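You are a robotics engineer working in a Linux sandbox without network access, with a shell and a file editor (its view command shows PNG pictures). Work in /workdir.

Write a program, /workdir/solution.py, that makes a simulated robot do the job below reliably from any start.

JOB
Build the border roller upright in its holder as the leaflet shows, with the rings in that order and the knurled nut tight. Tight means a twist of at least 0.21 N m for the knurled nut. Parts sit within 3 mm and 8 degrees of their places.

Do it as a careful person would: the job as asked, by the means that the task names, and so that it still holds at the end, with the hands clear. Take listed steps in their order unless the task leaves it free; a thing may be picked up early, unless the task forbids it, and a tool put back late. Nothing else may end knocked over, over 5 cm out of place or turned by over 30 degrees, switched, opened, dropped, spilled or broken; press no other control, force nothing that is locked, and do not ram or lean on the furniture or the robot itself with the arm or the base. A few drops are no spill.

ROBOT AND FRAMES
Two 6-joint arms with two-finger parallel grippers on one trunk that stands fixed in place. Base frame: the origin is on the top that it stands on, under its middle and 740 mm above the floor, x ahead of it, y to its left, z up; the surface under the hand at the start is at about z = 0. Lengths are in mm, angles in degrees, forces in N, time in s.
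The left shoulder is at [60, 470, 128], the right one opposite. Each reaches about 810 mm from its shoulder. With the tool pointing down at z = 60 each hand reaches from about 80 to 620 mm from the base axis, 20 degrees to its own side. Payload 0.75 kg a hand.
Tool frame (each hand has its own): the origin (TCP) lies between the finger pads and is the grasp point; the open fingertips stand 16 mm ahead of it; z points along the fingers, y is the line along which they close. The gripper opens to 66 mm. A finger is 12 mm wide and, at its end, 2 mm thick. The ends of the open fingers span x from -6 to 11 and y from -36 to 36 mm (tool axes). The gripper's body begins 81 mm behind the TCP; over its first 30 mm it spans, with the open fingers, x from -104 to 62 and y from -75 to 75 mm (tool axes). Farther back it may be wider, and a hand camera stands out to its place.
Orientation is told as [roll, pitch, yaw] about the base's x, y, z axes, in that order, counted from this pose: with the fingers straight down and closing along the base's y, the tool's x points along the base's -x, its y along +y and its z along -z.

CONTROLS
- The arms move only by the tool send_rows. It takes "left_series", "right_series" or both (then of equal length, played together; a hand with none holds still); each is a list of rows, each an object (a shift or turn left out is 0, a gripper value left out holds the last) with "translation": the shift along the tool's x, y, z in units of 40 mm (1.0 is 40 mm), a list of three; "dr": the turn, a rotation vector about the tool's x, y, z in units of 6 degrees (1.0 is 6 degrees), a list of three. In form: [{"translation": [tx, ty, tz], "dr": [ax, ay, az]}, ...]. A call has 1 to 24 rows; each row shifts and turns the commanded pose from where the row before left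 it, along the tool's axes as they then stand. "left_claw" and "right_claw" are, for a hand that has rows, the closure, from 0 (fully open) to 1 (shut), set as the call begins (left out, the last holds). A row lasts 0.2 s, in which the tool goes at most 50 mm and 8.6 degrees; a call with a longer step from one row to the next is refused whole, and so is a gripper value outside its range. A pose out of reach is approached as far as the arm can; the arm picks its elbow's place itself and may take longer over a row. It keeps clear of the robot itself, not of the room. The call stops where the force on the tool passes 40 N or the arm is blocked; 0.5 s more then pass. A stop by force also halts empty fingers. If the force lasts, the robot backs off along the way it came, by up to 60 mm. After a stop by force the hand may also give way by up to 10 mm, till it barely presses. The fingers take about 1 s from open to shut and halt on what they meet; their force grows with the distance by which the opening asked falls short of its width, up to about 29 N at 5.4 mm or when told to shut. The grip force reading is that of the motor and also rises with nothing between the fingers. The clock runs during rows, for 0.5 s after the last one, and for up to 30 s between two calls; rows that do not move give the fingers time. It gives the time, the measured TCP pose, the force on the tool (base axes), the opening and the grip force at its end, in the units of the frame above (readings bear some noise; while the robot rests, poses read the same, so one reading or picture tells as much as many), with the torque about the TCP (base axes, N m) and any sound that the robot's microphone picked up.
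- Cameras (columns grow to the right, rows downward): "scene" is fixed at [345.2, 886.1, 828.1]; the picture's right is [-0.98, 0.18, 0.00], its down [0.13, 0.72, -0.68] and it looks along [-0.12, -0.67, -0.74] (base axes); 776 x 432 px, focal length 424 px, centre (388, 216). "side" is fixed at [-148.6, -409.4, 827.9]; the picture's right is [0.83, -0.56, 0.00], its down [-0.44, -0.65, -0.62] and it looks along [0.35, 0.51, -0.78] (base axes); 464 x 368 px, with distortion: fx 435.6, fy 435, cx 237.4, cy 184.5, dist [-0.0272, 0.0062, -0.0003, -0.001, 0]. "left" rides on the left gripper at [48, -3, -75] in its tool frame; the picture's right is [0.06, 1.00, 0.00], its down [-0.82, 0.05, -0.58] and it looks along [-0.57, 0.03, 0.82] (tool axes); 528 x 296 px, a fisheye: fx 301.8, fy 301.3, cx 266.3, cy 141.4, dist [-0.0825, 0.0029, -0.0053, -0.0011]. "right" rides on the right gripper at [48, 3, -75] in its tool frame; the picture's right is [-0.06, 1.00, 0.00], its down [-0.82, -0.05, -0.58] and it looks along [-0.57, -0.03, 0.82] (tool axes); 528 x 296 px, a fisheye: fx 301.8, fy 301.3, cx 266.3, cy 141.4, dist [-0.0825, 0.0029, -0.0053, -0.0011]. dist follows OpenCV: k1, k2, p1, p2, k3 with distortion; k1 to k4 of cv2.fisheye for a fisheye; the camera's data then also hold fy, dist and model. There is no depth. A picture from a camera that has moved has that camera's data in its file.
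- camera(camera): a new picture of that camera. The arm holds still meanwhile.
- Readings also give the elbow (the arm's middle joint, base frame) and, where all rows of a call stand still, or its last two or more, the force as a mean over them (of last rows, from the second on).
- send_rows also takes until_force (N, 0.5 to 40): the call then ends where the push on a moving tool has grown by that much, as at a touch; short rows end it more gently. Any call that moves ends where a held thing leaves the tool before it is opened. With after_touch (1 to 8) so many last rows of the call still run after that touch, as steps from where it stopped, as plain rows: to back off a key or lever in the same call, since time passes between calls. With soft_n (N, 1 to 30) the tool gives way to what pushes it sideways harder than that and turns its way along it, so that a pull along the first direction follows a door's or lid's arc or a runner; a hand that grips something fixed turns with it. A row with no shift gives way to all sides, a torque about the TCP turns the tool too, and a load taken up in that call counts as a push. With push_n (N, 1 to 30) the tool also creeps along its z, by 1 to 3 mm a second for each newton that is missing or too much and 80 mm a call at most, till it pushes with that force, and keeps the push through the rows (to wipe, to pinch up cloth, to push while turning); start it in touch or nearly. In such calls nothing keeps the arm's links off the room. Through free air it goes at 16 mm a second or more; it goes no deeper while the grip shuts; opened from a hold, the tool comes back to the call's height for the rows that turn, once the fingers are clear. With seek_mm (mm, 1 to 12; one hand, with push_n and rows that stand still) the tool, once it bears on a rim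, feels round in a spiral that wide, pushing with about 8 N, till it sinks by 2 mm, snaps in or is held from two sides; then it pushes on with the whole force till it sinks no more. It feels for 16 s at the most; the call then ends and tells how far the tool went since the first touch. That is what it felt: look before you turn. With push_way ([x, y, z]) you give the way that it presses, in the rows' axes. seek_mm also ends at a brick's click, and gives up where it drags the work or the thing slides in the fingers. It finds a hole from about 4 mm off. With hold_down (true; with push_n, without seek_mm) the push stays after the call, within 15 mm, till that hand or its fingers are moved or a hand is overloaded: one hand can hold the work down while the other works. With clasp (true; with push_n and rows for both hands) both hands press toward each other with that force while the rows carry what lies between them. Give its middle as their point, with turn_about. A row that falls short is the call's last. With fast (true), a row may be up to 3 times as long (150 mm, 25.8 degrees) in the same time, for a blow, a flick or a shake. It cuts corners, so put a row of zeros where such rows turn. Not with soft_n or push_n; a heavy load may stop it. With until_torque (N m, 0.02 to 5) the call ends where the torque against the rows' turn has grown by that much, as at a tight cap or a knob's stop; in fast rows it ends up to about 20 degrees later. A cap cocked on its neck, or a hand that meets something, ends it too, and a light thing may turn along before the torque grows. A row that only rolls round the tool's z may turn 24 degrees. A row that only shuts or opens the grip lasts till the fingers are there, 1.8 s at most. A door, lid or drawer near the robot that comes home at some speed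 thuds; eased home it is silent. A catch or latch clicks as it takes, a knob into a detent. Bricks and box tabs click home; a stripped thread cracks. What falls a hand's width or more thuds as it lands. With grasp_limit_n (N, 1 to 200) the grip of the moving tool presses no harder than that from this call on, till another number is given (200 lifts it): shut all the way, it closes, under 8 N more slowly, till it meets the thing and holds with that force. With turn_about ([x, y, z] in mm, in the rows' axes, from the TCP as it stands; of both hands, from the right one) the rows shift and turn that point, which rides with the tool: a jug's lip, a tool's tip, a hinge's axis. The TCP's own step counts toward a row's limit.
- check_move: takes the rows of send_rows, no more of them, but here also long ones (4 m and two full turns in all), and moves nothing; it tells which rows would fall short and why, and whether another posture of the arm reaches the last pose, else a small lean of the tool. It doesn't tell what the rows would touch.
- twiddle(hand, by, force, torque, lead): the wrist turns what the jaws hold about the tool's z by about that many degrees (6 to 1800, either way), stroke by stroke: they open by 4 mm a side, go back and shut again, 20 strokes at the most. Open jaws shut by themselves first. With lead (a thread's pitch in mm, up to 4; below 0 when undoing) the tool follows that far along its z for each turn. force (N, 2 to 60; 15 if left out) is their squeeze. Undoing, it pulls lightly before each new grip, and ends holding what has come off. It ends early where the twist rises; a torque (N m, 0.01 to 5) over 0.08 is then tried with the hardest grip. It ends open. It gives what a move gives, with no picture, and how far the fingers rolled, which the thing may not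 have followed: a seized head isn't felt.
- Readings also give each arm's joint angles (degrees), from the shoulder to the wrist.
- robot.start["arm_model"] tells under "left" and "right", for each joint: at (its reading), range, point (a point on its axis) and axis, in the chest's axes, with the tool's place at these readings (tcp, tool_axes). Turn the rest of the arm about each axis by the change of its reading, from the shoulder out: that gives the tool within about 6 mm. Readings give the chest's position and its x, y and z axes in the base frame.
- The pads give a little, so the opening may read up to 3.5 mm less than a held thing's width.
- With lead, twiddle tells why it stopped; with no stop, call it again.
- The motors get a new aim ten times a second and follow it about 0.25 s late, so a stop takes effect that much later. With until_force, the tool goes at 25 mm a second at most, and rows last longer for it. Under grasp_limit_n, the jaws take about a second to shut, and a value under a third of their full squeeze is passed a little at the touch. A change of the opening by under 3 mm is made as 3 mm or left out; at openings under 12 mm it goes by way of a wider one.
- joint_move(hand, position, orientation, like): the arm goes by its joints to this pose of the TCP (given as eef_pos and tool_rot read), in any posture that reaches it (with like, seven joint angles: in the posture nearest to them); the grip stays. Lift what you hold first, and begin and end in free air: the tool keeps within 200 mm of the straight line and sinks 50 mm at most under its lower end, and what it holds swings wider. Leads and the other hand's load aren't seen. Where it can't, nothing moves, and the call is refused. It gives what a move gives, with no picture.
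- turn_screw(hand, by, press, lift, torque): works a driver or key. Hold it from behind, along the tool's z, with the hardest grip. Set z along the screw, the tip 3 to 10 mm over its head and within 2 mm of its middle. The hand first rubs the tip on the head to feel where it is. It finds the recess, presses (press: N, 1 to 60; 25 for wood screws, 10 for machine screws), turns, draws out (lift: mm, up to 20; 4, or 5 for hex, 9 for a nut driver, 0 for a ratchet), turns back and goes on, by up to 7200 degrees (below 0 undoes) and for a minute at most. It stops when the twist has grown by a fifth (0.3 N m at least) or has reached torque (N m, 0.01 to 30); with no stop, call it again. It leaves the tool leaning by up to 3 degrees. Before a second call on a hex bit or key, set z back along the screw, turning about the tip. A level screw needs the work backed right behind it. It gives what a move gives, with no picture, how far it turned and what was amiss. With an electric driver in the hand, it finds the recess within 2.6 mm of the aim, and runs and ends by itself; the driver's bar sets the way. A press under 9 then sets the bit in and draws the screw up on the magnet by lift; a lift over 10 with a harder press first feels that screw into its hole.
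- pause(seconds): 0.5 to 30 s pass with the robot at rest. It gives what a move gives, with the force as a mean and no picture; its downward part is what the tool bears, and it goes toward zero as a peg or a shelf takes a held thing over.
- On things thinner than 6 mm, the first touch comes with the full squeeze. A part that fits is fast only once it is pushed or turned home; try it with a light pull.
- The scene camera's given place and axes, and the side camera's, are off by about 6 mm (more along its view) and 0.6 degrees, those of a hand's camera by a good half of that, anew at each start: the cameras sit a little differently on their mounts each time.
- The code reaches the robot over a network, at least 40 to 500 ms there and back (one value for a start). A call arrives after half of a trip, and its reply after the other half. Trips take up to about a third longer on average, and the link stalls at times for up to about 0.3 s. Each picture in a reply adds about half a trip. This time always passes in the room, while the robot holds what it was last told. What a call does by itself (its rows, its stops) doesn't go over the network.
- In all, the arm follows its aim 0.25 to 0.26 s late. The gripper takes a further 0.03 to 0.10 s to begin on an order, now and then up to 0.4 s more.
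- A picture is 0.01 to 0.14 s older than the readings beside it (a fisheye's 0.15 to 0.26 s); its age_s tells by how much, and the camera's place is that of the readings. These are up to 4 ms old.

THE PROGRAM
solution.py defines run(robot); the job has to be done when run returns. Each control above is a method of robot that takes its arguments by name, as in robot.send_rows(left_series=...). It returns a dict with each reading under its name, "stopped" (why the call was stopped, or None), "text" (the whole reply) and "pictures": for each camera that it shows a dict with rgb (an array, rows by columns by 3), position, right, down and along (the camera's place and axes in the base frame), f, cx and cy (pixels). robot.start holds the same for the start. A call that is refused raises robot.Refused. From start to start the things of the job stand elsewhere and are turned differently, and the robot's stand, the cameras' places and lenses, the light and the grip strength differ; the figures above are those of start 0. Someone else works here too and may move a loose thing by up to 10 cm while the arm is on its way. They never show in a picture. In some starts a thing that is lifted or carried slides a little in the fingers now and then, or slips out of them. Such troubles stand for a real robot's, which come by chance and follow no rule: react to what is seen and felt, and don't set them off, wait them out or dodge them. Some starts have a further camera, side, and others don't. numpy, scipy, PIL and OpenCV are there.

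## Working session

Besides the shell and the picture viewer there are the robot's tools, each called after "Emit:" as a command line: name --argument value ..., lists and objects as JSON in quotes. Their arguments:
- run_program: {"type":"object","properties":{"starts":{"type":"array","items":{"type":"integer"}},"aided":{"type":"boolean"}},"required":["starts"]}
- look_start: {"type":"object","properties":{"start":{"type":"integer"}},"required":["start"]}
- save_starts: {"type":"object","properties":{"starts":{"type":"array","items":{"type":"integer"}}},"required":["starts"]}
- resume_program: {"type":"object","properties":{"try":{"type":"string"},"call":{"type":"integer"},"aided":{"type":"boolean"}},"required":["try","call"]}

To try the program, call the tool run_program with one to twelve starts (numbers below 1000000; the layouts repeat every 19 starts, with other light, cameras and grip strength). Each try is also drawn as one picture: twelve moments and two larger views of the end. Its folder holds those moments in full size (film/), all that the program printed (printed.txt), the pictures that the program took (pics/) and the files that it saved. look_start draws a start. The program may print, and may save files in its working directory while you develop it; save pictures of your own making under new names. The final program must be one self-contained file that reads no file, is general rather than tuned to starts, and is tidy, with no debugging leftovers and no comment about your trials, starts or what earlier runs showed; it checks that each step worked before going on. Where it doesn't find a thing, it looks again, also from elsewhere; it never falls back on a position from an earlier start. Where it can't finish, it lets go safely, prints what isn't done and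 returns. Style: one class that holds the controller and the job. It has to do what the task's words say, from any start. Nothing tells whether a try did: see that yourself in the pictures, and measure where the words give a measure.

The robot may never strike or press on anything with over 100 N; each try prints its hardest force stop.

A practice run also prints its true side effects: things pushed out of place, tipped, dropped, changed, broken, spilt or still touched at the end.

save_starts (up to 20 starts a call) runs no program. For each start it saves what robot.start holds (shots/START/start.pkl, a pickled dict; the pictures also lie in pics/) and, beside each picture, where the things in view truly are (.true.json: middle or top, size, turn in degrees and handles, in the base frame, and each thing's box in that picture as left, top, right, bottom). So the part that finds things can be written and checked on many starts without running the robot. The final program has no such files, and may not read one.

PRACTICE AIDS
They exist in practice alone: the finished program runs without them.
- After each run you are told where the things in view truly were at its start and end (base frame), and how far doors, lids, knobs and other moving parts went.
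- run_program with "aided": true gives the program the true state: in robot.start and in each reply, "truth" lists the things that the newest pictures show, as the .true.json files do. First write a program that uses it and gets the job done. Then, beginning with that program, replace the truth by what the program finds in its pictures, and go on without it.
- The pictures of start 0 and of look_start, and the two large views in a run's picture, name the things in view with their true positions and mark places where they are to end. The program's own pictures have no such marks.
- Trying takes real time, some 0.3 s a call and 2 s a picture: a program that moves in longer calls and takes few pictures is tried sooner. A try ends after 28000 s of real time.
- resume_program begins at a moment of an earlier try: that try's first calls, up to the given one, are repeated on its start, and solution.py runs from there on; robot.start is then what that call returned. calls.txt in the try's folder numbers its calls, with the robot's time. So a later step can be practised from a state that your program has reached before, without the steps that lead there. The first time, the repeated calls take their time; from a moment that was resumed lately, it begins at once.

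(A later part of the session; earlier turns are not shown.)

```bash
cd /workdir; ls; ls src dev; wc -l src/*.py dev/*.py; cat src/p0_geom.py src/p1_cam.py
```

```text
dev
pics
runs
shots
solution.py
src
start0
dev:
ba.py
ba_run.py
ba_run2.py
base0.py
build.py
bun.py
camu.py
core.py
cover.py
dat.py
e1.py
e2.py
e3.py
e4.py
fr.py
grip.py
kfit.py
kfit2.py
kin.py
lag.py
log.py
mont.py
old.py
rect.py
t1.py
t2.py

src:
p0_geom.py
p1_cam.py
p2_shapes.py
p3_motion.py
p4_see.py
p5_plan.py
   158 src/p0_geom.py
   175 src/p1_cam.py
   277 src/p2_shapes.py
   195 src/p3_motion.py
   124 src/p4_see.py
    69 src/p5_plan.py
   101 dev/ba.py
    37 dev/ba_run.py
    20 dev/ba_run2.py
    36 dev/base0.py
    11 dev/build.py
    51 dev/bun.py
    39 dev/camu.py
   998 dev/core.py
    33 dev/cover.py
    45 dev/dat.py
    15 dev/e1.py
    31 dev/e2.py
    28 dev/e3.py
    34 dev/e4.py
    15 dev/fr.py
    18 dev/grip.py
    40 dev/kfit.py
    48 dev/kfit2.py
    23 dev/kin.py
    18 dev/lag.py
    26 dev/log.py
    19 dev/mont.py
     8 dev/old.py
    13 dev/rect.py
    28 dev/t1.py
    68 dev/t2.py
  2801 total
"""Builds the border roller on its spindle in the holder, as the leaflet shows.

The hand cameras survey the table, and views of the holder calibrate both arms.
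Every part is looked at again before it is gripped, measured in the fingers,
threaded on the spindle and checked there.  Lengths are in mm, angles in degrees.
"""
from itertools import product
from types import SimpleNamespace

import cv2
import numpy as np
from scipy.ndimage import maximum_filter
from scipy.optimize import least_squares
from scipy.spatial.transform import Rotation

UP = np.array([0.0, 0.0, 1.0])
DOWN = np.diag([-1.0, 1.0, -1.0])  # the tool's axes with the fingers straight down

# The arms.
UPPER_ARM, FOREARM, HAND, CRANK = 305.85, 300.0, 199.74, 11.227
JOINT_LOW = np.array([-170.0, -95.0, 21.0, -168.0, 14.0, -168.0])
JOINT_HIGH = np.array([170.0, 66.0, 168.0, 168.0, 121.0, 168.0])
PARKED = np.array([0.0, -35.0, 105.0, 0.0, 105.0, 0.0])
SURVEY = np.array([
    [-10, 0, 70, 0, 100, 160], [30, -15, 85, 0, 100, 160], [30, -15, 85, 0, 115, 45],
    [50, 15, 55, 0, 115, 0], [50, 0, 70, 0, 115, -45], [50, 0, 70, 0, 100, -160],
    [30, -15, 85, 0, 100, -160], [40, 0, 70, 0, 115, 0], [0, -15, 85, 0, 115, 45]], float)
FULL_OPENING, STANDOFF = 66.0, 55.0
PAD = np.array([2.0, 0.0, 12.0])  # the point between the fingertips that a grip centres on

# Balls (x, y, z, radius) that fill a finger, from its pad outward, and the gripper's body.
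FINGER_BALLS = np.array([
    [1, 2, 12, 4], [5, 2, 12, 4], [2, 4, 2, 8], [-6, 8, -12, 9], [8, 8, -12, 9], [-12, 13, -28, 12],
    [12, 13, -28, 12], [-14, 18, -46, 16], [14, 18, -46, 16], [-7, 18, -64, 15], [7, 18, -64, 15]], float)
BODY_BALLS = np.array(
    [[x, y, -85, 14] for x in (-8, 8) for y in range(-66, 67, 22)]
    + [[52, 0, -82, 14], [32, 0, -87, 10], [-50, 0, -122, 15], [-12, 0, -115, 34], [-12, 0, -155, 38]]
    + [[x, y, -116, 25] for x in (-102, -78) for y in (-8, 8)], float)


def turn(axis, angle):
    """Rotation matrices about the x, y or z axis (0, 1, 2), for any array of angles."""
    angle = np.radians(angle)
    i, j = (axis + 1) % 3, (axis + 2) % 3
    out = np.zeros(np.shape(angle) + (3, 3))
    out[..., axis, axis] = 1
    out[..., i, i] = out[..., j, j] = np.cos(angle)
    out[..., j, i] = np.sin(angle)
    out[..., i, j] = -np.sin(angle)
    return out


def from_vector(vector):
    return Rotation.from_rotvec(vector, degrees=True).as_matrix()


def to_vector(axes):
    return Rotation.from_matrix(axes).as_rotvec(degrees=True)


def apply(axes, vector):
    return np.einsum("...ij,...j->...i", axes, vector)


def norm(vector):
    return np.linalg.norm(vector, axis=-1)


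def unit(vector):
    return vector / (norm(vector)[..., None] + 1e-12)


def heading(vector):
    return np.degrees(np.arctan2(vector[..., 1], vector[..., 0]))


def wrap(angle, period=360.0):
    return (angle + period / 2) % period - period / 2


def lean(axis):
    """The angle between a unit vector and the vertical."""
    return np.degrees(np.arccos(np.clip(np.abs(axis[..., 2]), 0, 1)))


def forward(side, joints):
    """The TCP (from the shoulder), the tool's axes and the elbow for these joint angles."""
    swing, shoulder, elbow, roll, pitch, spin = np.moveaxis(joints, -1, 0)
    plane = turn(2, side * swing)
    forearm = plane @ turn(1, shoulder + elbow)
    axes = forearm @ turn(2, side * roll) @ turn(1, pitch) @ turn(2, side * spin)
    bend = UPPER_ARM * (plane @ turn(1, shoulder + CRANK))[..., 2]
    return bend + FOREARM * forearm[..., 2] + HAND * axes[..., 2], axes, bend


def inverse(side, tcp, axes):
    """Joint angles for a TCP given from the shoulder; the arm is stretched where it is too far."""
    wrist = tcp - HAND * axes[..., 2]
    span = norm(wrist)
    rise = np.degrees(np.arccos(wrist[..., 2] / span))
    spread = (UPPER_ARM ** 2 - FOREARM ** 2) / span
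    upper = rise - np.degrees(np.arccos(np.clip((span + spread) / (2 * UPPER_ARM), -1, 1)))
    lower = rise + np.degrees(np.arccos(np.clip((span - spread) / (2 * FOREARM), -1, 1)))
    local = turn(1, -lower) @ turn(2, -heading(wrist)) @ axes
    return np.stack([
        side * heading(wrist), upper - CRANK, lower - upper + CRANK, side * heading(local[..., 2]),
        np.degrees(np.arccos(np.clip(local[..., 2, 2], -1, 1))),
        side * np.degrees(np.arctan2(local[..., 2, 1], -local[..., 2, 0]))], -1)


def within_limits(joints):
    return ((joints >= JOINT_LOW) & (joints <= JOINT_HIGH)).all(-1)


def typical_lag(joints):
    """How far each joint rests from its command, after moving down (row 0) or up (row 1) its range."""
    reach = UPPER_ARM * np.sin(np.radians(joints[1] + CRANK)) + FOREARM * np.sin(np.radians(joints[1] + joints[2]))
    return np.array([[0.15, 0.0036 * reach + 0.1, 0.9, 0.2, 0.2, 0.2],
                     [-0.15, 0.0012 * reach - 0.35, 0.05, -0.2, -0.2, -0.2]])


def eased(length, step):
    """Fractions of a way that starts and ends gently, in strides of at most `step`."""
    count = int(np.ceil(length / step)) + 2
    strides = np.minimum(np.minimum(np.arange(count), np.arange(count)[::-1]) + 1, 3)
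    return np.cumsum(strides) / strides.sum()


def rows_between(tcp, axes, goal, goal_axes):
    """Rows of send_rows that lead straight from one commanded pose to the next."""
    twist = to_vector(axes.T @ goal_axes)
    count = int(max(norm(goal - tcp) // 48, norm(twist) // 8.3)) + 1
    return [{"translation": ((axes @ from_vector(twist * i / count)).T @ (goal - tcp) / count / 40).tolist(),
             "dr": (twist / count / 6).tolist()} for i in range(count)]


def post(place, radius, top):
    """Distance function of an upright cylinder that stands on the table."""
    def distance(points):
        out, over = norm(points[..., :2] - place[:2]) - radius, points[..., 2] - top
        return np.where((out > 0) & (over > 0), np.hypot(out, over), np.maximum(out, over))
    return distance


def rod(start, end, radius):
    """Distance function of a rod with round ends."""
    def distance(points):
        along = np.clip((points - start) @ (end - start) / norm(end - start) ** 2, 0, 1)
        return norm(points - start - along[..., None] * (end - start)) - radius
    return distance


def slab(middle, axes, half):
    """Distance function of a box."""
    def distance(points):
        out = np.abs((points - middle) @ axes) - half
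        return norm(np.maximum(out, 0)) + np.minimum(out.max(-1), 0)
    return distance


# ------------------------------------------------------------------ pictures

LENS_PLACE = np.array([48.0, 3.0, -74.5])  # on the right hand; the left one is its mirror image
# Expected errors of six joint readings, the shoulder's place, and the camera's place and turn on its mount.
FIT_SPREAD = np.array([1.5, 1.5, 1.5, 2.5, 2.5, 2.5, 4, 4, 4, 3, 3, 5, 0.4, 0.4, 0.4])
WORK_AREA = np.array([[-80.0, -620.0], [700.0, 720.0]])


def bend_angle(lens, angle):
    square = angle * angle
    k1, k2, k3, k4 = lens["dist"]
    return 1 + square * (k1 + square * (k2 + square * (k3 + square * k4)))


def to_pixels(lens, points):
    """Pixels of points given in a fisheye camera's axes."""
    out = np.maximum(np.hypot(points[..., 0], points[..., 1]), 1e-9)
    angle = np.minimum(np.arctan2(out, points[..., 2]), 1.35)
    scale = angle * bend_angle(lens, angle) / out
    return points[..., :2] * scale[..., None] * [lens["f"], lens["fy"]] + [lens["cx"], lens["cy"]]


def pixel_rays(lens, pixels):
    flat = (pixels - [lens["cx"], lens["cy"]]) / [lens["f"], lens["fy"]]
    angle = norm(flat)
    for _ in range(10):
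        angle = norm(flat) / bend_angle(lens, angle)
    return np.concatenate([unit(flat) * np.sin(angle)[..., None], np.cos(angle)[..., None]], -1)


def camera_pose(arm, read, fit):
    """The true place and axes of a hand camera; `fit` holds the errors that FIT_SPREAD lists."""
    tcp, axes, _ = forward(arm.side, read + fit[:6])
    place = LENS_PLACE * [1, arm.side, 1] + arm.mount @ fit[9:12]
    return arm.shoulder + fit[6:9] + tcp + axes @ place, axes @ arm.mount @ from_vector(fit[12:])


def eye(view):
    return camera_pose(view.arm, view.read, view.arm.fit)


def project(view, points):
    place, axes = eye(view)
    return to_pixels(view.arm.lens, (points - place) @ axes)


def sample(image, pixels):
    """The image at an array of pixels with two or more axes; zero outside it."""
    grid = pixels.reshape(-1, pixels.shape[-2], 2).astype(np.float32)
    out = cv2.remap(image, grid, None, cv2.INTER_LINEAR)
    return out.reshape(pixels.shape[:-1] + image.shape[2:])


def plane(area, height, step):
    """A grid of points on a level plane; its first axis runs along x and its second along y."""
    x, y = np.meshgrid(*(np.arange(low, high, step) for low, high in area.T), indexing="ij")
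    return np.stack([x, y, np.full_like(x, height)], -1)


def around(place, reach):
    return place[:2] + np.array([[-reach], [reach]])


def from_above(view, grid):
    """The picture laid onto a grid of points, and where it is not hidden by the fingers."""
    pixels = project(view, grid)
    return sample(view.image, pixels), sample(view.clear, pixels) > 0.99


def correlate(field, kernel):
    return cv2.filter2D(field.astype(np.float32), -1, kernel.astype(np.float32), borderType=cv2.BORDER_CONSTANT)


def like_table(colours):
    """Which colours, given as shares of the table's, could be the bare table's."""
    level = colours.mean(-1)
    return (level > 0.7) & (level < 1.25) & (np.ptp(colours, axis=-1) < 0.13 * level)


def edge_field(views, grid):
    """Edges that the views agree on in a plane, as complex numbers at twice the angle of their normal."""
    total, weights = np.zeros(grid.shape[:2], complex), np.zeros(grid.shape[:2])
    colours = np.zeros(grid.shape)
    for view in views:
        image, seen = from_above(view, grid)
        slope = cv2.Sobel(image, -1, 0, 1) / 8 + 1j * cv2.Sobel(image, -1, 1, 0) / 8
        edge = (slope * slope).sum(-1)
        offset = eye(view)[0] - grid
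        weight = cv2.erode(seen.astype(np.uint8), np.ones((3, 3))) * offset[..., 2] / norm(offset) ** 3 * 1e6
        total += weight * edge / (np.abs(edge) + 0.04 ** 2)
        colours += weight[..., None] * image
        weights += weight
    return total / (weights + 0.3), colours / (weights[..., None] + 1e-6), weights


def match_outline(field, points, tangents, step):
    """How well an edge field bears out an outline that is laid on each of its cells, up to 1."""
    half = int(np.abs(points[:, :2]).max() / step) + 4
    kernel = np.zeros((2 * half + 1, 2 * half + 1), complex)
    cells = np.round(points[:, :2] / step).astype(int) + half
    np.add.at(kernel, tuple(cells.T), -(tangents[:, 0] + 1j * tangents[:, 1]) ** 2 / len(points))
    return correlate(field.real, kernel.real) + correlate(field.imag, kernel.imag)


def peaks(score, floor, apart, most):
    """Cells of the highest local maxima of a score."""
    cells = np.argwhere((score == maximum_filter(score, apart)) & (score > floor))
    return sorted(map(tuple, cells), key=lambda cell: -score[cell])[:most]


def find_edges(view, thing, reach):
    """Searches the picture across a thing's expected outline, by `reach` pixels either way."""
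    place, axes = eye(view)
    points, tangents = thing.outline((place - thing.place) @ thing.axes)
    seen = (points @ thing.axes.T + thing.place - place) @ axes
    pixels = to_pixels(view.arm.lens, seen)
    along = unit(to_pixels(view.arm.lens, seen + 0.1 * tangents @ thing.axes.T @ axes) - pixels)
    across = along[:, ::-1] * [-1, 1]
    offsets = np.arange(-reach - 1.5, reach + 1.6, 0.5)
    probes = pixels[:, None] + offsets[:, None] * across[:, None]
    shown = (sample(view.clear, probes[:, len(offsets) // 2 + np.array([-3, 0, 3])]) > 0.99).all(1)
    profile = sum(sample(view.image, probes + shift * along[:, None]) for shift in (-1.5, 0, 1.5)) / 3
    slope = norm(profile[:, 3:] - profile[:, :-3])
    offsets = (offsets[3:] + offsets[:-3]) / 2
    crest = np.where((slope[:, 1:-1] >= slope[:, 2:]) & (slope[:, 1:-1] >= slope[:, :-2]), slope[:, 1:-1], 0)
    best = np.argmax(np.sqrt(crest) * np.exp(-0.5 * (offsets[1:-1] / reach) ** 2), 1)
    before, top, after = (slope[np.arange(len(best)), best + shift] for shift in range(3))
    offset = offsets[best + 1] + 0.25 * np.clip((after - before) / np.maximum(2 * top - before - after, 1e-6), -2, 2)
    found = shown & (crest.max(1) > 0) & (top > view.grain)
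    return SimpleNamespace(
        view=view, thing=thing, points=points[found], across=across[found], offset=offset[found],
        pixels=(pixels + offset[:, None] * across)[found], shown=int(shown.sum()), total=len(points))


def adjust(marks, things, freedom, softness, arms=()):
    """Moves the things, and calibrates the arms, till the outlines lie on the edges that were marked.

    `freedom` is the expected error of each thing along and about the x, y and z of the base frame.
    """
    marks = [mark for mark in marks if len(mark.points)]
    free = np.flatnonzero(freedom)
    starts = [(thing.place, thing.axes) for thing in things]
    fixed = [eye(mark.view) for mark in marks]

    def misses(values):
        for i, arm in enumerate(arms):
            arm.fit = values[15 * i:15 * i + 15] * FIT_SPREAD
        for thing, (place, axes), share in zip(things, starts, values[15 * len(arms):].reshape(len(things), -1)):
            change = np.zeros(6)
            change[free] = share * np.asarray(freedom)[free]
            thing.place, thing.axes = place + change[:3], from_vector(change[3:]) @ axes
        out = []
        for mark, (place, axes) in zip(marks, [eye(mark.view) for mark in marks] if arms else fixed):
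            seen = (mark.points @ mark.thing.axes.T + mark.thing.place - place) @ axes
            miss = ((to_pixels(mark.view.arm.lens, seen) - mark.pixels) * mark.across).sum(1) / softness
            out.append(np.sign(miss) * np.sqrt(np.log1p(miss * miss)) * softness)
        return np.concatenate(out + [values])

    first = np.concatenate([arm.fit / FIT_SPREAD for arm in arms] + [np.zeros(len(free) * len(things))])
    misses(least_squares(misses, first, max_nfev=15, ftol=1e-4).x)


def snap(thing, views, freedom, reaches=(5, 3, 2)):
    """Fits a thing to its edges in the views; gives the share of its visible outline that they bear out."""
    for reach in reaches:
        adjust([find_edges(view, thing, reach) for view in views], [thing], freedom, reach / 4)
    return support(thing, views)


def support(thing, views, least=0.4):
    marks = [find_edges(view, thing, 3) for view in views]
    marks = [mark for mark in marks if mark.shown > least * mark.total]
    return sum((np.abs(mark.offset) < 1.2).sum() for mark in marks) / max(sum(mark.shown for mark in marks), 1)
```

```bash
cd /workdir; cat src/p2_shapes.py
```

```text
# ------------------------------------------------------------------ the things of the job

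PLATE, PLATE_TOP, PLATE_ROUNDING = (45.1, 55.1), 9.0, 4.1
BOSS, BOSS_TOP, SOCKET_MOUTH = 22.2, 34.4, 9.25
LEAFLET_HALF, LEAFLET_SLANT = 210.0, 30.0
BLOCK, BLOCK_TOP, BOTTLE_TOP = 35.0, 32.0, 120.0


def circle(radius, height, count, middle=(0, 0)):
    """Points, tangents and outward normals of a level circle."""
    out = turn(2, np.arange(count) * 360 / count)
    return out[..., 0] * radius + [*middle, height], out[..., 1], out[..., 0]


def rectangle(half_x, half_y, height, count, part=0.85):
    """Points, tangents and outward normals of the middle part of a level rectangle's sides."""
    sides = np.repeat(turn(2, np.arange(4) * 90), count, 0)
    run = np.tile(np.linspace(-part, part, count), 4)[:, None]
    return (sides[..., 0] + run * sides[..., 1]) * [half_x, half_y, 0] + height * UP, sides[..., 1], sides[..., 0]


def joined(*pieces):
    """Points and tangents of several pieces of outline, each with a mask of what is visible."""
    return (np.vstack([piece[0][shown] for piece, shown in pieces]),
            np.vstack([piece[1][shown] for piece, shown in pieces]))


def holder_outline(viewer):
    def beside_boss(points):
        heights = np.linspace(0, 1, 6)[:, None] * (BOSS_TOP - points[:, 2]) / (viewer[2] - points[:, 2])
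        return np.abs((points + heights[..., None] * (viewer - points))[..., :2]).max(-1).min(0) > BOSS + 3

    points, tangents, normals = rectangle(PLATE[0] - PLATE_ROUNDING, PLATE[1] - PLATE_ROUNDING, 0, 14, 0.9)
    points[:, 2] = np.where(((viewer - points) * normals).sum(1) > 0, PLATE_ROUNDING, PLATE_TOP - PLATE_ROUNDING)
    rim = unit(np.cross(tangents, viewer - points))
    points = points + rim * PLATE_ROUNDING * np.sign((rim * normals).sum(1))[:, None]
    pieces = [((points, tangents), beside_boss(points)), (rectangle(BOSS, BOSS, BOSS_TOP, 10), slice(None)),
              (rectangle(SOCKET_MOUTH, SOCKET_MOUTH, BOSS_TOP, 4, 0.7), slice(None))]
    for middle in product((-32, 32), (-42, 42)):
        washer = circle(7.3, 9.3, 10, middle)
        facing = ((viewer - washer[0]) * washer[2]).sum(1) > -0.3 * viewer[2]
        pieces.append((washer, beside_boss(washer[0]) & facing))
    return joined(*pieces)


def new_holder(place, axes):
    def distance(points):
        return np.minimum(slab(holder.place, holder.axes, np.array([*PLATE, PLATE_TOP + 5]))(points),
                          slab(holder.place, holder.axes, np.array([BOSS, BOSS, BOSS_TOP]))(points))

    holder = SimpleNamespace(place=place, axes=axes, outline=holder_outline, solids=[distance])
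    return holder


def spot_holder(view, area, yaws):
    """The best place and yaw in one picture for the holder's dark plate on the bare table, with a score."""
    step = 3.0
    grid = plane(area, 6.0, step)
    image, seen = from_above(view, grid)
    level = image.mean(-1)
    dark = seen & (level > 0.25) & (level < 0.8) & (image[..., 2] > 1.12 * image[..., 0]) & (np.ptp(image, axis=-1) < 0.42)
    bare = seen & like_table(image)
    best = (0.0, None, None)
    for yaw in yaws:
        local = plane(np.array([[-90, -90], [91, 91]]), 0, step) @ turn(2, yaw)
        out = (np.abs(local[..., :2]) - PLATE).max(-1)
        inside, outside = (out > -16) & (out < 0), (out > 0) & (out < 14)
        score = correlate(dark, inside / inside.sum()) * correlate(bare, outside / outside.sum())
        if score.max() > best[0]:
            best = (score.max(), grid[np.unravel_index(score.argmax(), score.shape)] * [1, 1, 0], yaw)
    return best


# Radius of the top face, thickness and width in the fingers.
SIZES = {"end disc": (24.3, 10.0, 50.0), "spacer": (18.1, 10.0, 37.0), "nut": (15.2, 12.0, 31.0),
         "blue ring": (24.1, 16.0, 50.0), "red ring": (24.1, 16.0, 50.0),
         "yellow ring": (24.1, 16.0, 50.0), "green ring": (24.1, 16.0, 50.0)}
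LEAFLET_ORDER = ("end disc", "blue ring", "spacer", "red ring", "spacer", "yellow ring", "spacer", "green ring",
                 "end disc")
# Heights along the spindle, from the end of its foot.
COLLAR_LOW, COLLAR_HIGH, BAR_TOP, TAPER_TOP, STUD_TOP = 22.0, 27.0, 139.0, 145.0, 157.0
BAR, COLLAR, STUD = 7.0, 15.0, 3.8
SEAT = BOSS_TOP - COLLAR_LOW  # the height of the foot's end in the holder
FLAT, UPRIGHT, ANY_WAY = (10, 10, 0, 0, 0, 0), (10, 10, 0, 0, 0, 15), (10, 10, 10, 10, 10, 10)


def new_part(name, place, axes):
    """A ring, spacer, end disc or nut; its place is the middle of its lower face."""
    radius, height, width = SIZES[name]

    def outline(viewer):
        top, bottom = circle(radius, height, 40), circle(radius, 0, 40)
        facing = ((viewer - bottom[0]) * bottom[2]).sum(1) / (viewer[2] - height)
        if name == "spacer":
            return joined((top, facing < 0.03), (bottom, facing >= 0.03))
        return joined((top, slice(None)))

    part = SimpleNamespace(name=name, place=place, axes=axes, outline=outline, height=height, width=width)
    part.solids = [lambda points: post(np.zeros(2), width / 2, height)((points - part.place) @ part.axes)]
    return part


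def upright_lines(feet, low, high, count):
    """Points and tangents of lines along z that rise from the given points of the xy plane."""
    heights = np.tile(np.linspace(low, high, count), len(feet))
    return np.c_[np.repeat(feet, count, 0), heights], np.tile(UP, (len(heights), 1))


def spindle_outline(viewer):
    def beside_bar(points):
        share = np.linspace(0, 1, 12)[:, None, None] * 30 / norm(viewer - points)[:, None]
        path = points + share * (viewer - points)
        return (np.abs(path[..., :2]).max(-1) > BAR + 0.5).all(0)

    corners = np.array([[1, 1], [-1, 1], [-1, -1], [1, -1]]) * BAR
    toward = unit(viewer[:2])
    sideways = np.array([-toward[1], toward[0]])
    bearing = (corners - viewer[:2]) @ sideways / ((viewer[:2] - corners) @ toward)
    facing = np.abs(viewer[:2]) > BAR + 0.15 * norm(viewer[:2])
    shown = {np.argmin(bearing), np.argmax(bearing)} | ({np.argmax(corners @ toward)} if facing.all() else set())
    bar = upright_lines(corners[sorted(shown)], COLLAR_HIGH + 8, BAR_TOP - 3, 18)
    stud = upright_lines(np.outer([-STUD, STUD], sideways), TAPER_TOP + 2, STUD_TOP - 2, 3)
    near, far = (COLLAR_HIGH - 1, COLLAR_LOW + 1) if viewer[2] > COLLAR_HIGH else (COLLAR_LOW + 1, COLLAR_HIGH - 1)
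    collar, tip = circle(COLLAR, near, 32), circle(STUD - 0.5, STUD_TOP, 10)
    collar[0][collar[2][:, :2] @ toward > 0, 2] = far
    return joined((bar, slice(None)), (stud, slice(None)), (collar, beside_bar(collar[0])),
                  (tip, (tip[2][:, :2] @ toward) * np.sign(viewer[2] - STUD_TOP) < -0.5))


def new_spindle(place, axes):
    def distance(points):
        local = (points - spindle.place) @ spindle.axes
        return np.minimum(rod(4 * UP, (STUD_TOP - 9) * UP, 9.5)(local), norm(local - COLLAR_LOW * UP) - COLLAR)

    spindle = SimpleNamespace(name="spindle", place=place, axes=axes, outline=spindle_outline, width=2 * BAR,
                              solids=[distance])
    return spindle


def face_colour(part, views):
    """The median colour of a part's top face, from those pictures that show it."""
    radius = SIZES[part.name][0]
    points = circle(max(radius - 6, 0.5 * radius + 6.3) if part.name != "nut" else 10, part.height, 24)[0]
    found = [from_above(view, (points @ part.axes.T + part.place)[None]) for view in views]
    colours = np.vstack([image[seen] for image, seen in found])
    return np.median(colours, axis=0) if len(colours) > 8 else np.ones(3)


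def names_for(colour):
    """The parts that may have this colour."""
    red, green, blue = colour
    if green > 1.13 * max(red, blue):
        return {"green ring"}
    if blue > 1.45 * red:
        return {"blue ring"}
    if blue < 0.76 * green and red > 0.9 * green:
        return {"yellow ring", "nut"}
    if red > 1.4 * max(green, blue):
        return {"red ring"}
    return {name for name, fits in (("spacer", green < 0.78), ("end disc", green > 0.45)) if fits}


def read_hole(part, views):
    """Turns a part's axes to its square hole; gives how plainly that shows."""
    local = plane(around(np.zeros(2), 14), part.height - 0.5, 0.5)
    field = edge_field(views, local @ part.axes.T + part.place)[0][norm(local[..., :2]) < 13]
    moment = (field * field).mean()
    part.axes = part.axes @ turn(2, np.angle(moment, deg=True) / 4)
    return abs(moment)


def in_sight(place, views, most=6):
    """The nearest pictures in which a place is not hidden by the fingers."""
    showing = [view for view in views if sample(view.clear, project(view, place[None, None]))[0, 0] > 0.99]
    return sorted(showing, key=lambda view: norm(eye(view)[0] - place))[:most]


def spot_parts(views, area):
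    """The rings, spacers, end discs and the nut that lie flat on the table, the surest first."""
    step = 2.0
    found = []
    for height, kinds in ((11, ("end disc", "spacer", "nut")), (16, ("blue ring",))):
        grid = plane(area, height, step)
        field = edge_field(views, grid)[0]
        for kind in kinds:
            score = match_outline(field, *circle(SIZES[kind][0], 0, 120)[:2], step)
            for cell in peaks(score, 0.25, 11, 14):
                part = new_part(kind, grid[cell] * [1, 1, 0], np.eye(3))
                showing = in_sight(part.place, views)
                names = [name for name in names_for(face_colour(part, showing)) if SIZES[name] == SIZES[kind]]
                if names:
                    part = new_part(names[0], part.place, part.axes)
                    part.score = snap(part, showing, FLAT, (4, 2.5)) + score[cell]
                    if part.score > 1.15 and (kind == "nut" or read_hole(part, showing) > 0.022):
                        found.append(part)
    found.sort(key=lambda part: -part.score)
    return [part for i, part in enumerate(found) if all(norm(part.place - other.place) > 28 for other in found[:i])]


def fit_spindle(place, axes, views, freedom):
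    """The spindle fitted from a rough pose, in whichever turn about its length suits the pictures best."""
    tries = [new_spindle(place, axes @ turn(2, roll)) for roll in (0, 22, 45, 68)]
    for spindle in tries:
        spindle.score = snap(spindle, views, freedom, (5, 3, 2))
    return max(tries, key=lambda spindle: spindle.score)


def spot_spindle(views, area, taken):
    """The spindle, standing or lying on the bare table and clear of the things in `taken`; None if it does not show."""
    step = 2.0
    grid = plane(area, COLLAR_HIGH - 1, step)
    field, colours, weights = edge_field(views, grid)
    apart = np.min([solid(grid * [1, 1, 0]) for thing in taken for solid in thing.solids], axis=0)
    halo = np.abs(norm(plane(around(np.zeros(2), 50), 0, step)) - 35) < 12
    strange = correlate((weights > 0) & (apart > 12) & ~like_table(colours), halo / halo.sum())
    score = match_outline(field, *circle(COLLAR - 0.5, 0, 80)[:2], step) * (apart > 4) * (strange < 0.15)
    found = [fit_spindle(grid[cell] * [1, 1, 0], np.eye(3), in_sight(grid[cell] + 50 * UP, views), UPRIGHT)
             for cell in peaks(score, 0.15, 11, 4)]
    best = max(found, key=lambda spindle: spindle.score, default=None)
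    return best if best and best.score > 0.5 else None


def best_match(field, grid, outline, yaws, weight=None):
    """The score, place and axes at which a level outline suits an edge field best."""
    best = (-1.0, None, None)
    for axes in turn(2, np.array(yaws)):
        score = match_outline(field, outline[0] @ axes.T, outline[1] @ axes.T, grid[1, 0, 0] - grid[0, 0, 0])
        score = score * weight(axes) if weight else score
        if score.max() > best[0]:
            best = (score.max(), grid[np.unravel_index(score.argmax(), score.shape)] * [1, 1, 0], axes)
    return best


def spot_leaflet(views):
    """The leaflet's slanted stand, found by its lower edge with the pale paper behind it; None if it does not show."""
    step = 4.0
    grid = plane(WORK_AREA, 3, step)
    field, colours, _ = edge_field(views, grid)
    paper = np.clip((colours.min(-1) - 1.05) * 8, 0, 1)
    local = plane(around(np.zeros(2), 250), 0, step)

    def paper_behind(axes):
        depth, run = np.moveaxis((local @ axes)[..., :2], -1, 0)
        band = (depth > 0) & (depth < 24) & (np.abs(run) < LEAFLET_HALF)
        return correlate(paper, band / band.sum())

    edge = np.outer(np.linspace(-LEAFLET_HALF, LEAFLET_HALF, 200), [0, 1, 0]), np.tile([0.0, 1.0, 0.0], (200, 1))
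    score, place, axes = best_match(field, grid, edge, np.arange(-45, 45, 1.5), paper_behind)
    if score < 0.12:
        return None
    slanted = axes @ turn(1, LEAFLET_SLANT)
    return SimpleNamespace(place=place, axes=slanted, solids=[
        slab(place + slanted @ [60, 0, 150], slanted, np.array([64, LEAFLET_HALF + 6, 156])),
        slab(place + axes @ [120, 0, 20], axes, np.array([90, LEAFLET_HALF + 6, 20]))])


def spot_clutter(views, known):
    """The wooden block, and whatever else that is coloured stands on the table, taken as tall as a bottle."""
    step = 3.0
    grid = plane(WORK_AREA, BLOCK_TOP, step)
    field, colours, _ = edge_field(views, grid)
    wooden = colours[..., 0] > 1.3 * colours[..., 2]
    share = correlate(wooden, np.full((17, 17), 1 / 289))
    score, place, axes = best_match(field, grid, rectangle(BLOCK, BLOCK, 0, 30), range(0, 90, 5), lambda _: share)
    solids = [slab(place, axes, np.array([BLOCK + 1, BLOCK + 1, BLOCK_TOP]))] if score > 0.25 else []
    apart = np.min([solid(grid * [1, 1, 0]) for solid in solids + [s for thing in known for s in thing.solids]], axis=0)
    coloured = (np.ptp(colours, axis=-1) > 0.22 * colours.mean(-1)) & (colours.max(-1) > 0.6) & (apart > 25)
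    coloured = cv2.morphologyEx(coloured.astype(np.uint8), cv2.MORPH_OPEN, np.ones((5, 5)))
    gap = cv2.distanceTransform(1 - coloured, cv2.DIST_L2, 5) * step - 10

    def distance(points):
        cells = np.clip(np.round((points[..., :2] - WORK_AREA[0]) / step).astype(int), 0, np.array(gap.shape) - 1)
        return np.hypot(np.clip(gap[cells[..., 0], cells[..., 1]], 0, 999), np.maximum(points[..., 2] - BOTTLE_TOP, 0))

    return SimpleNamespace(solids=solids + [distance])
```

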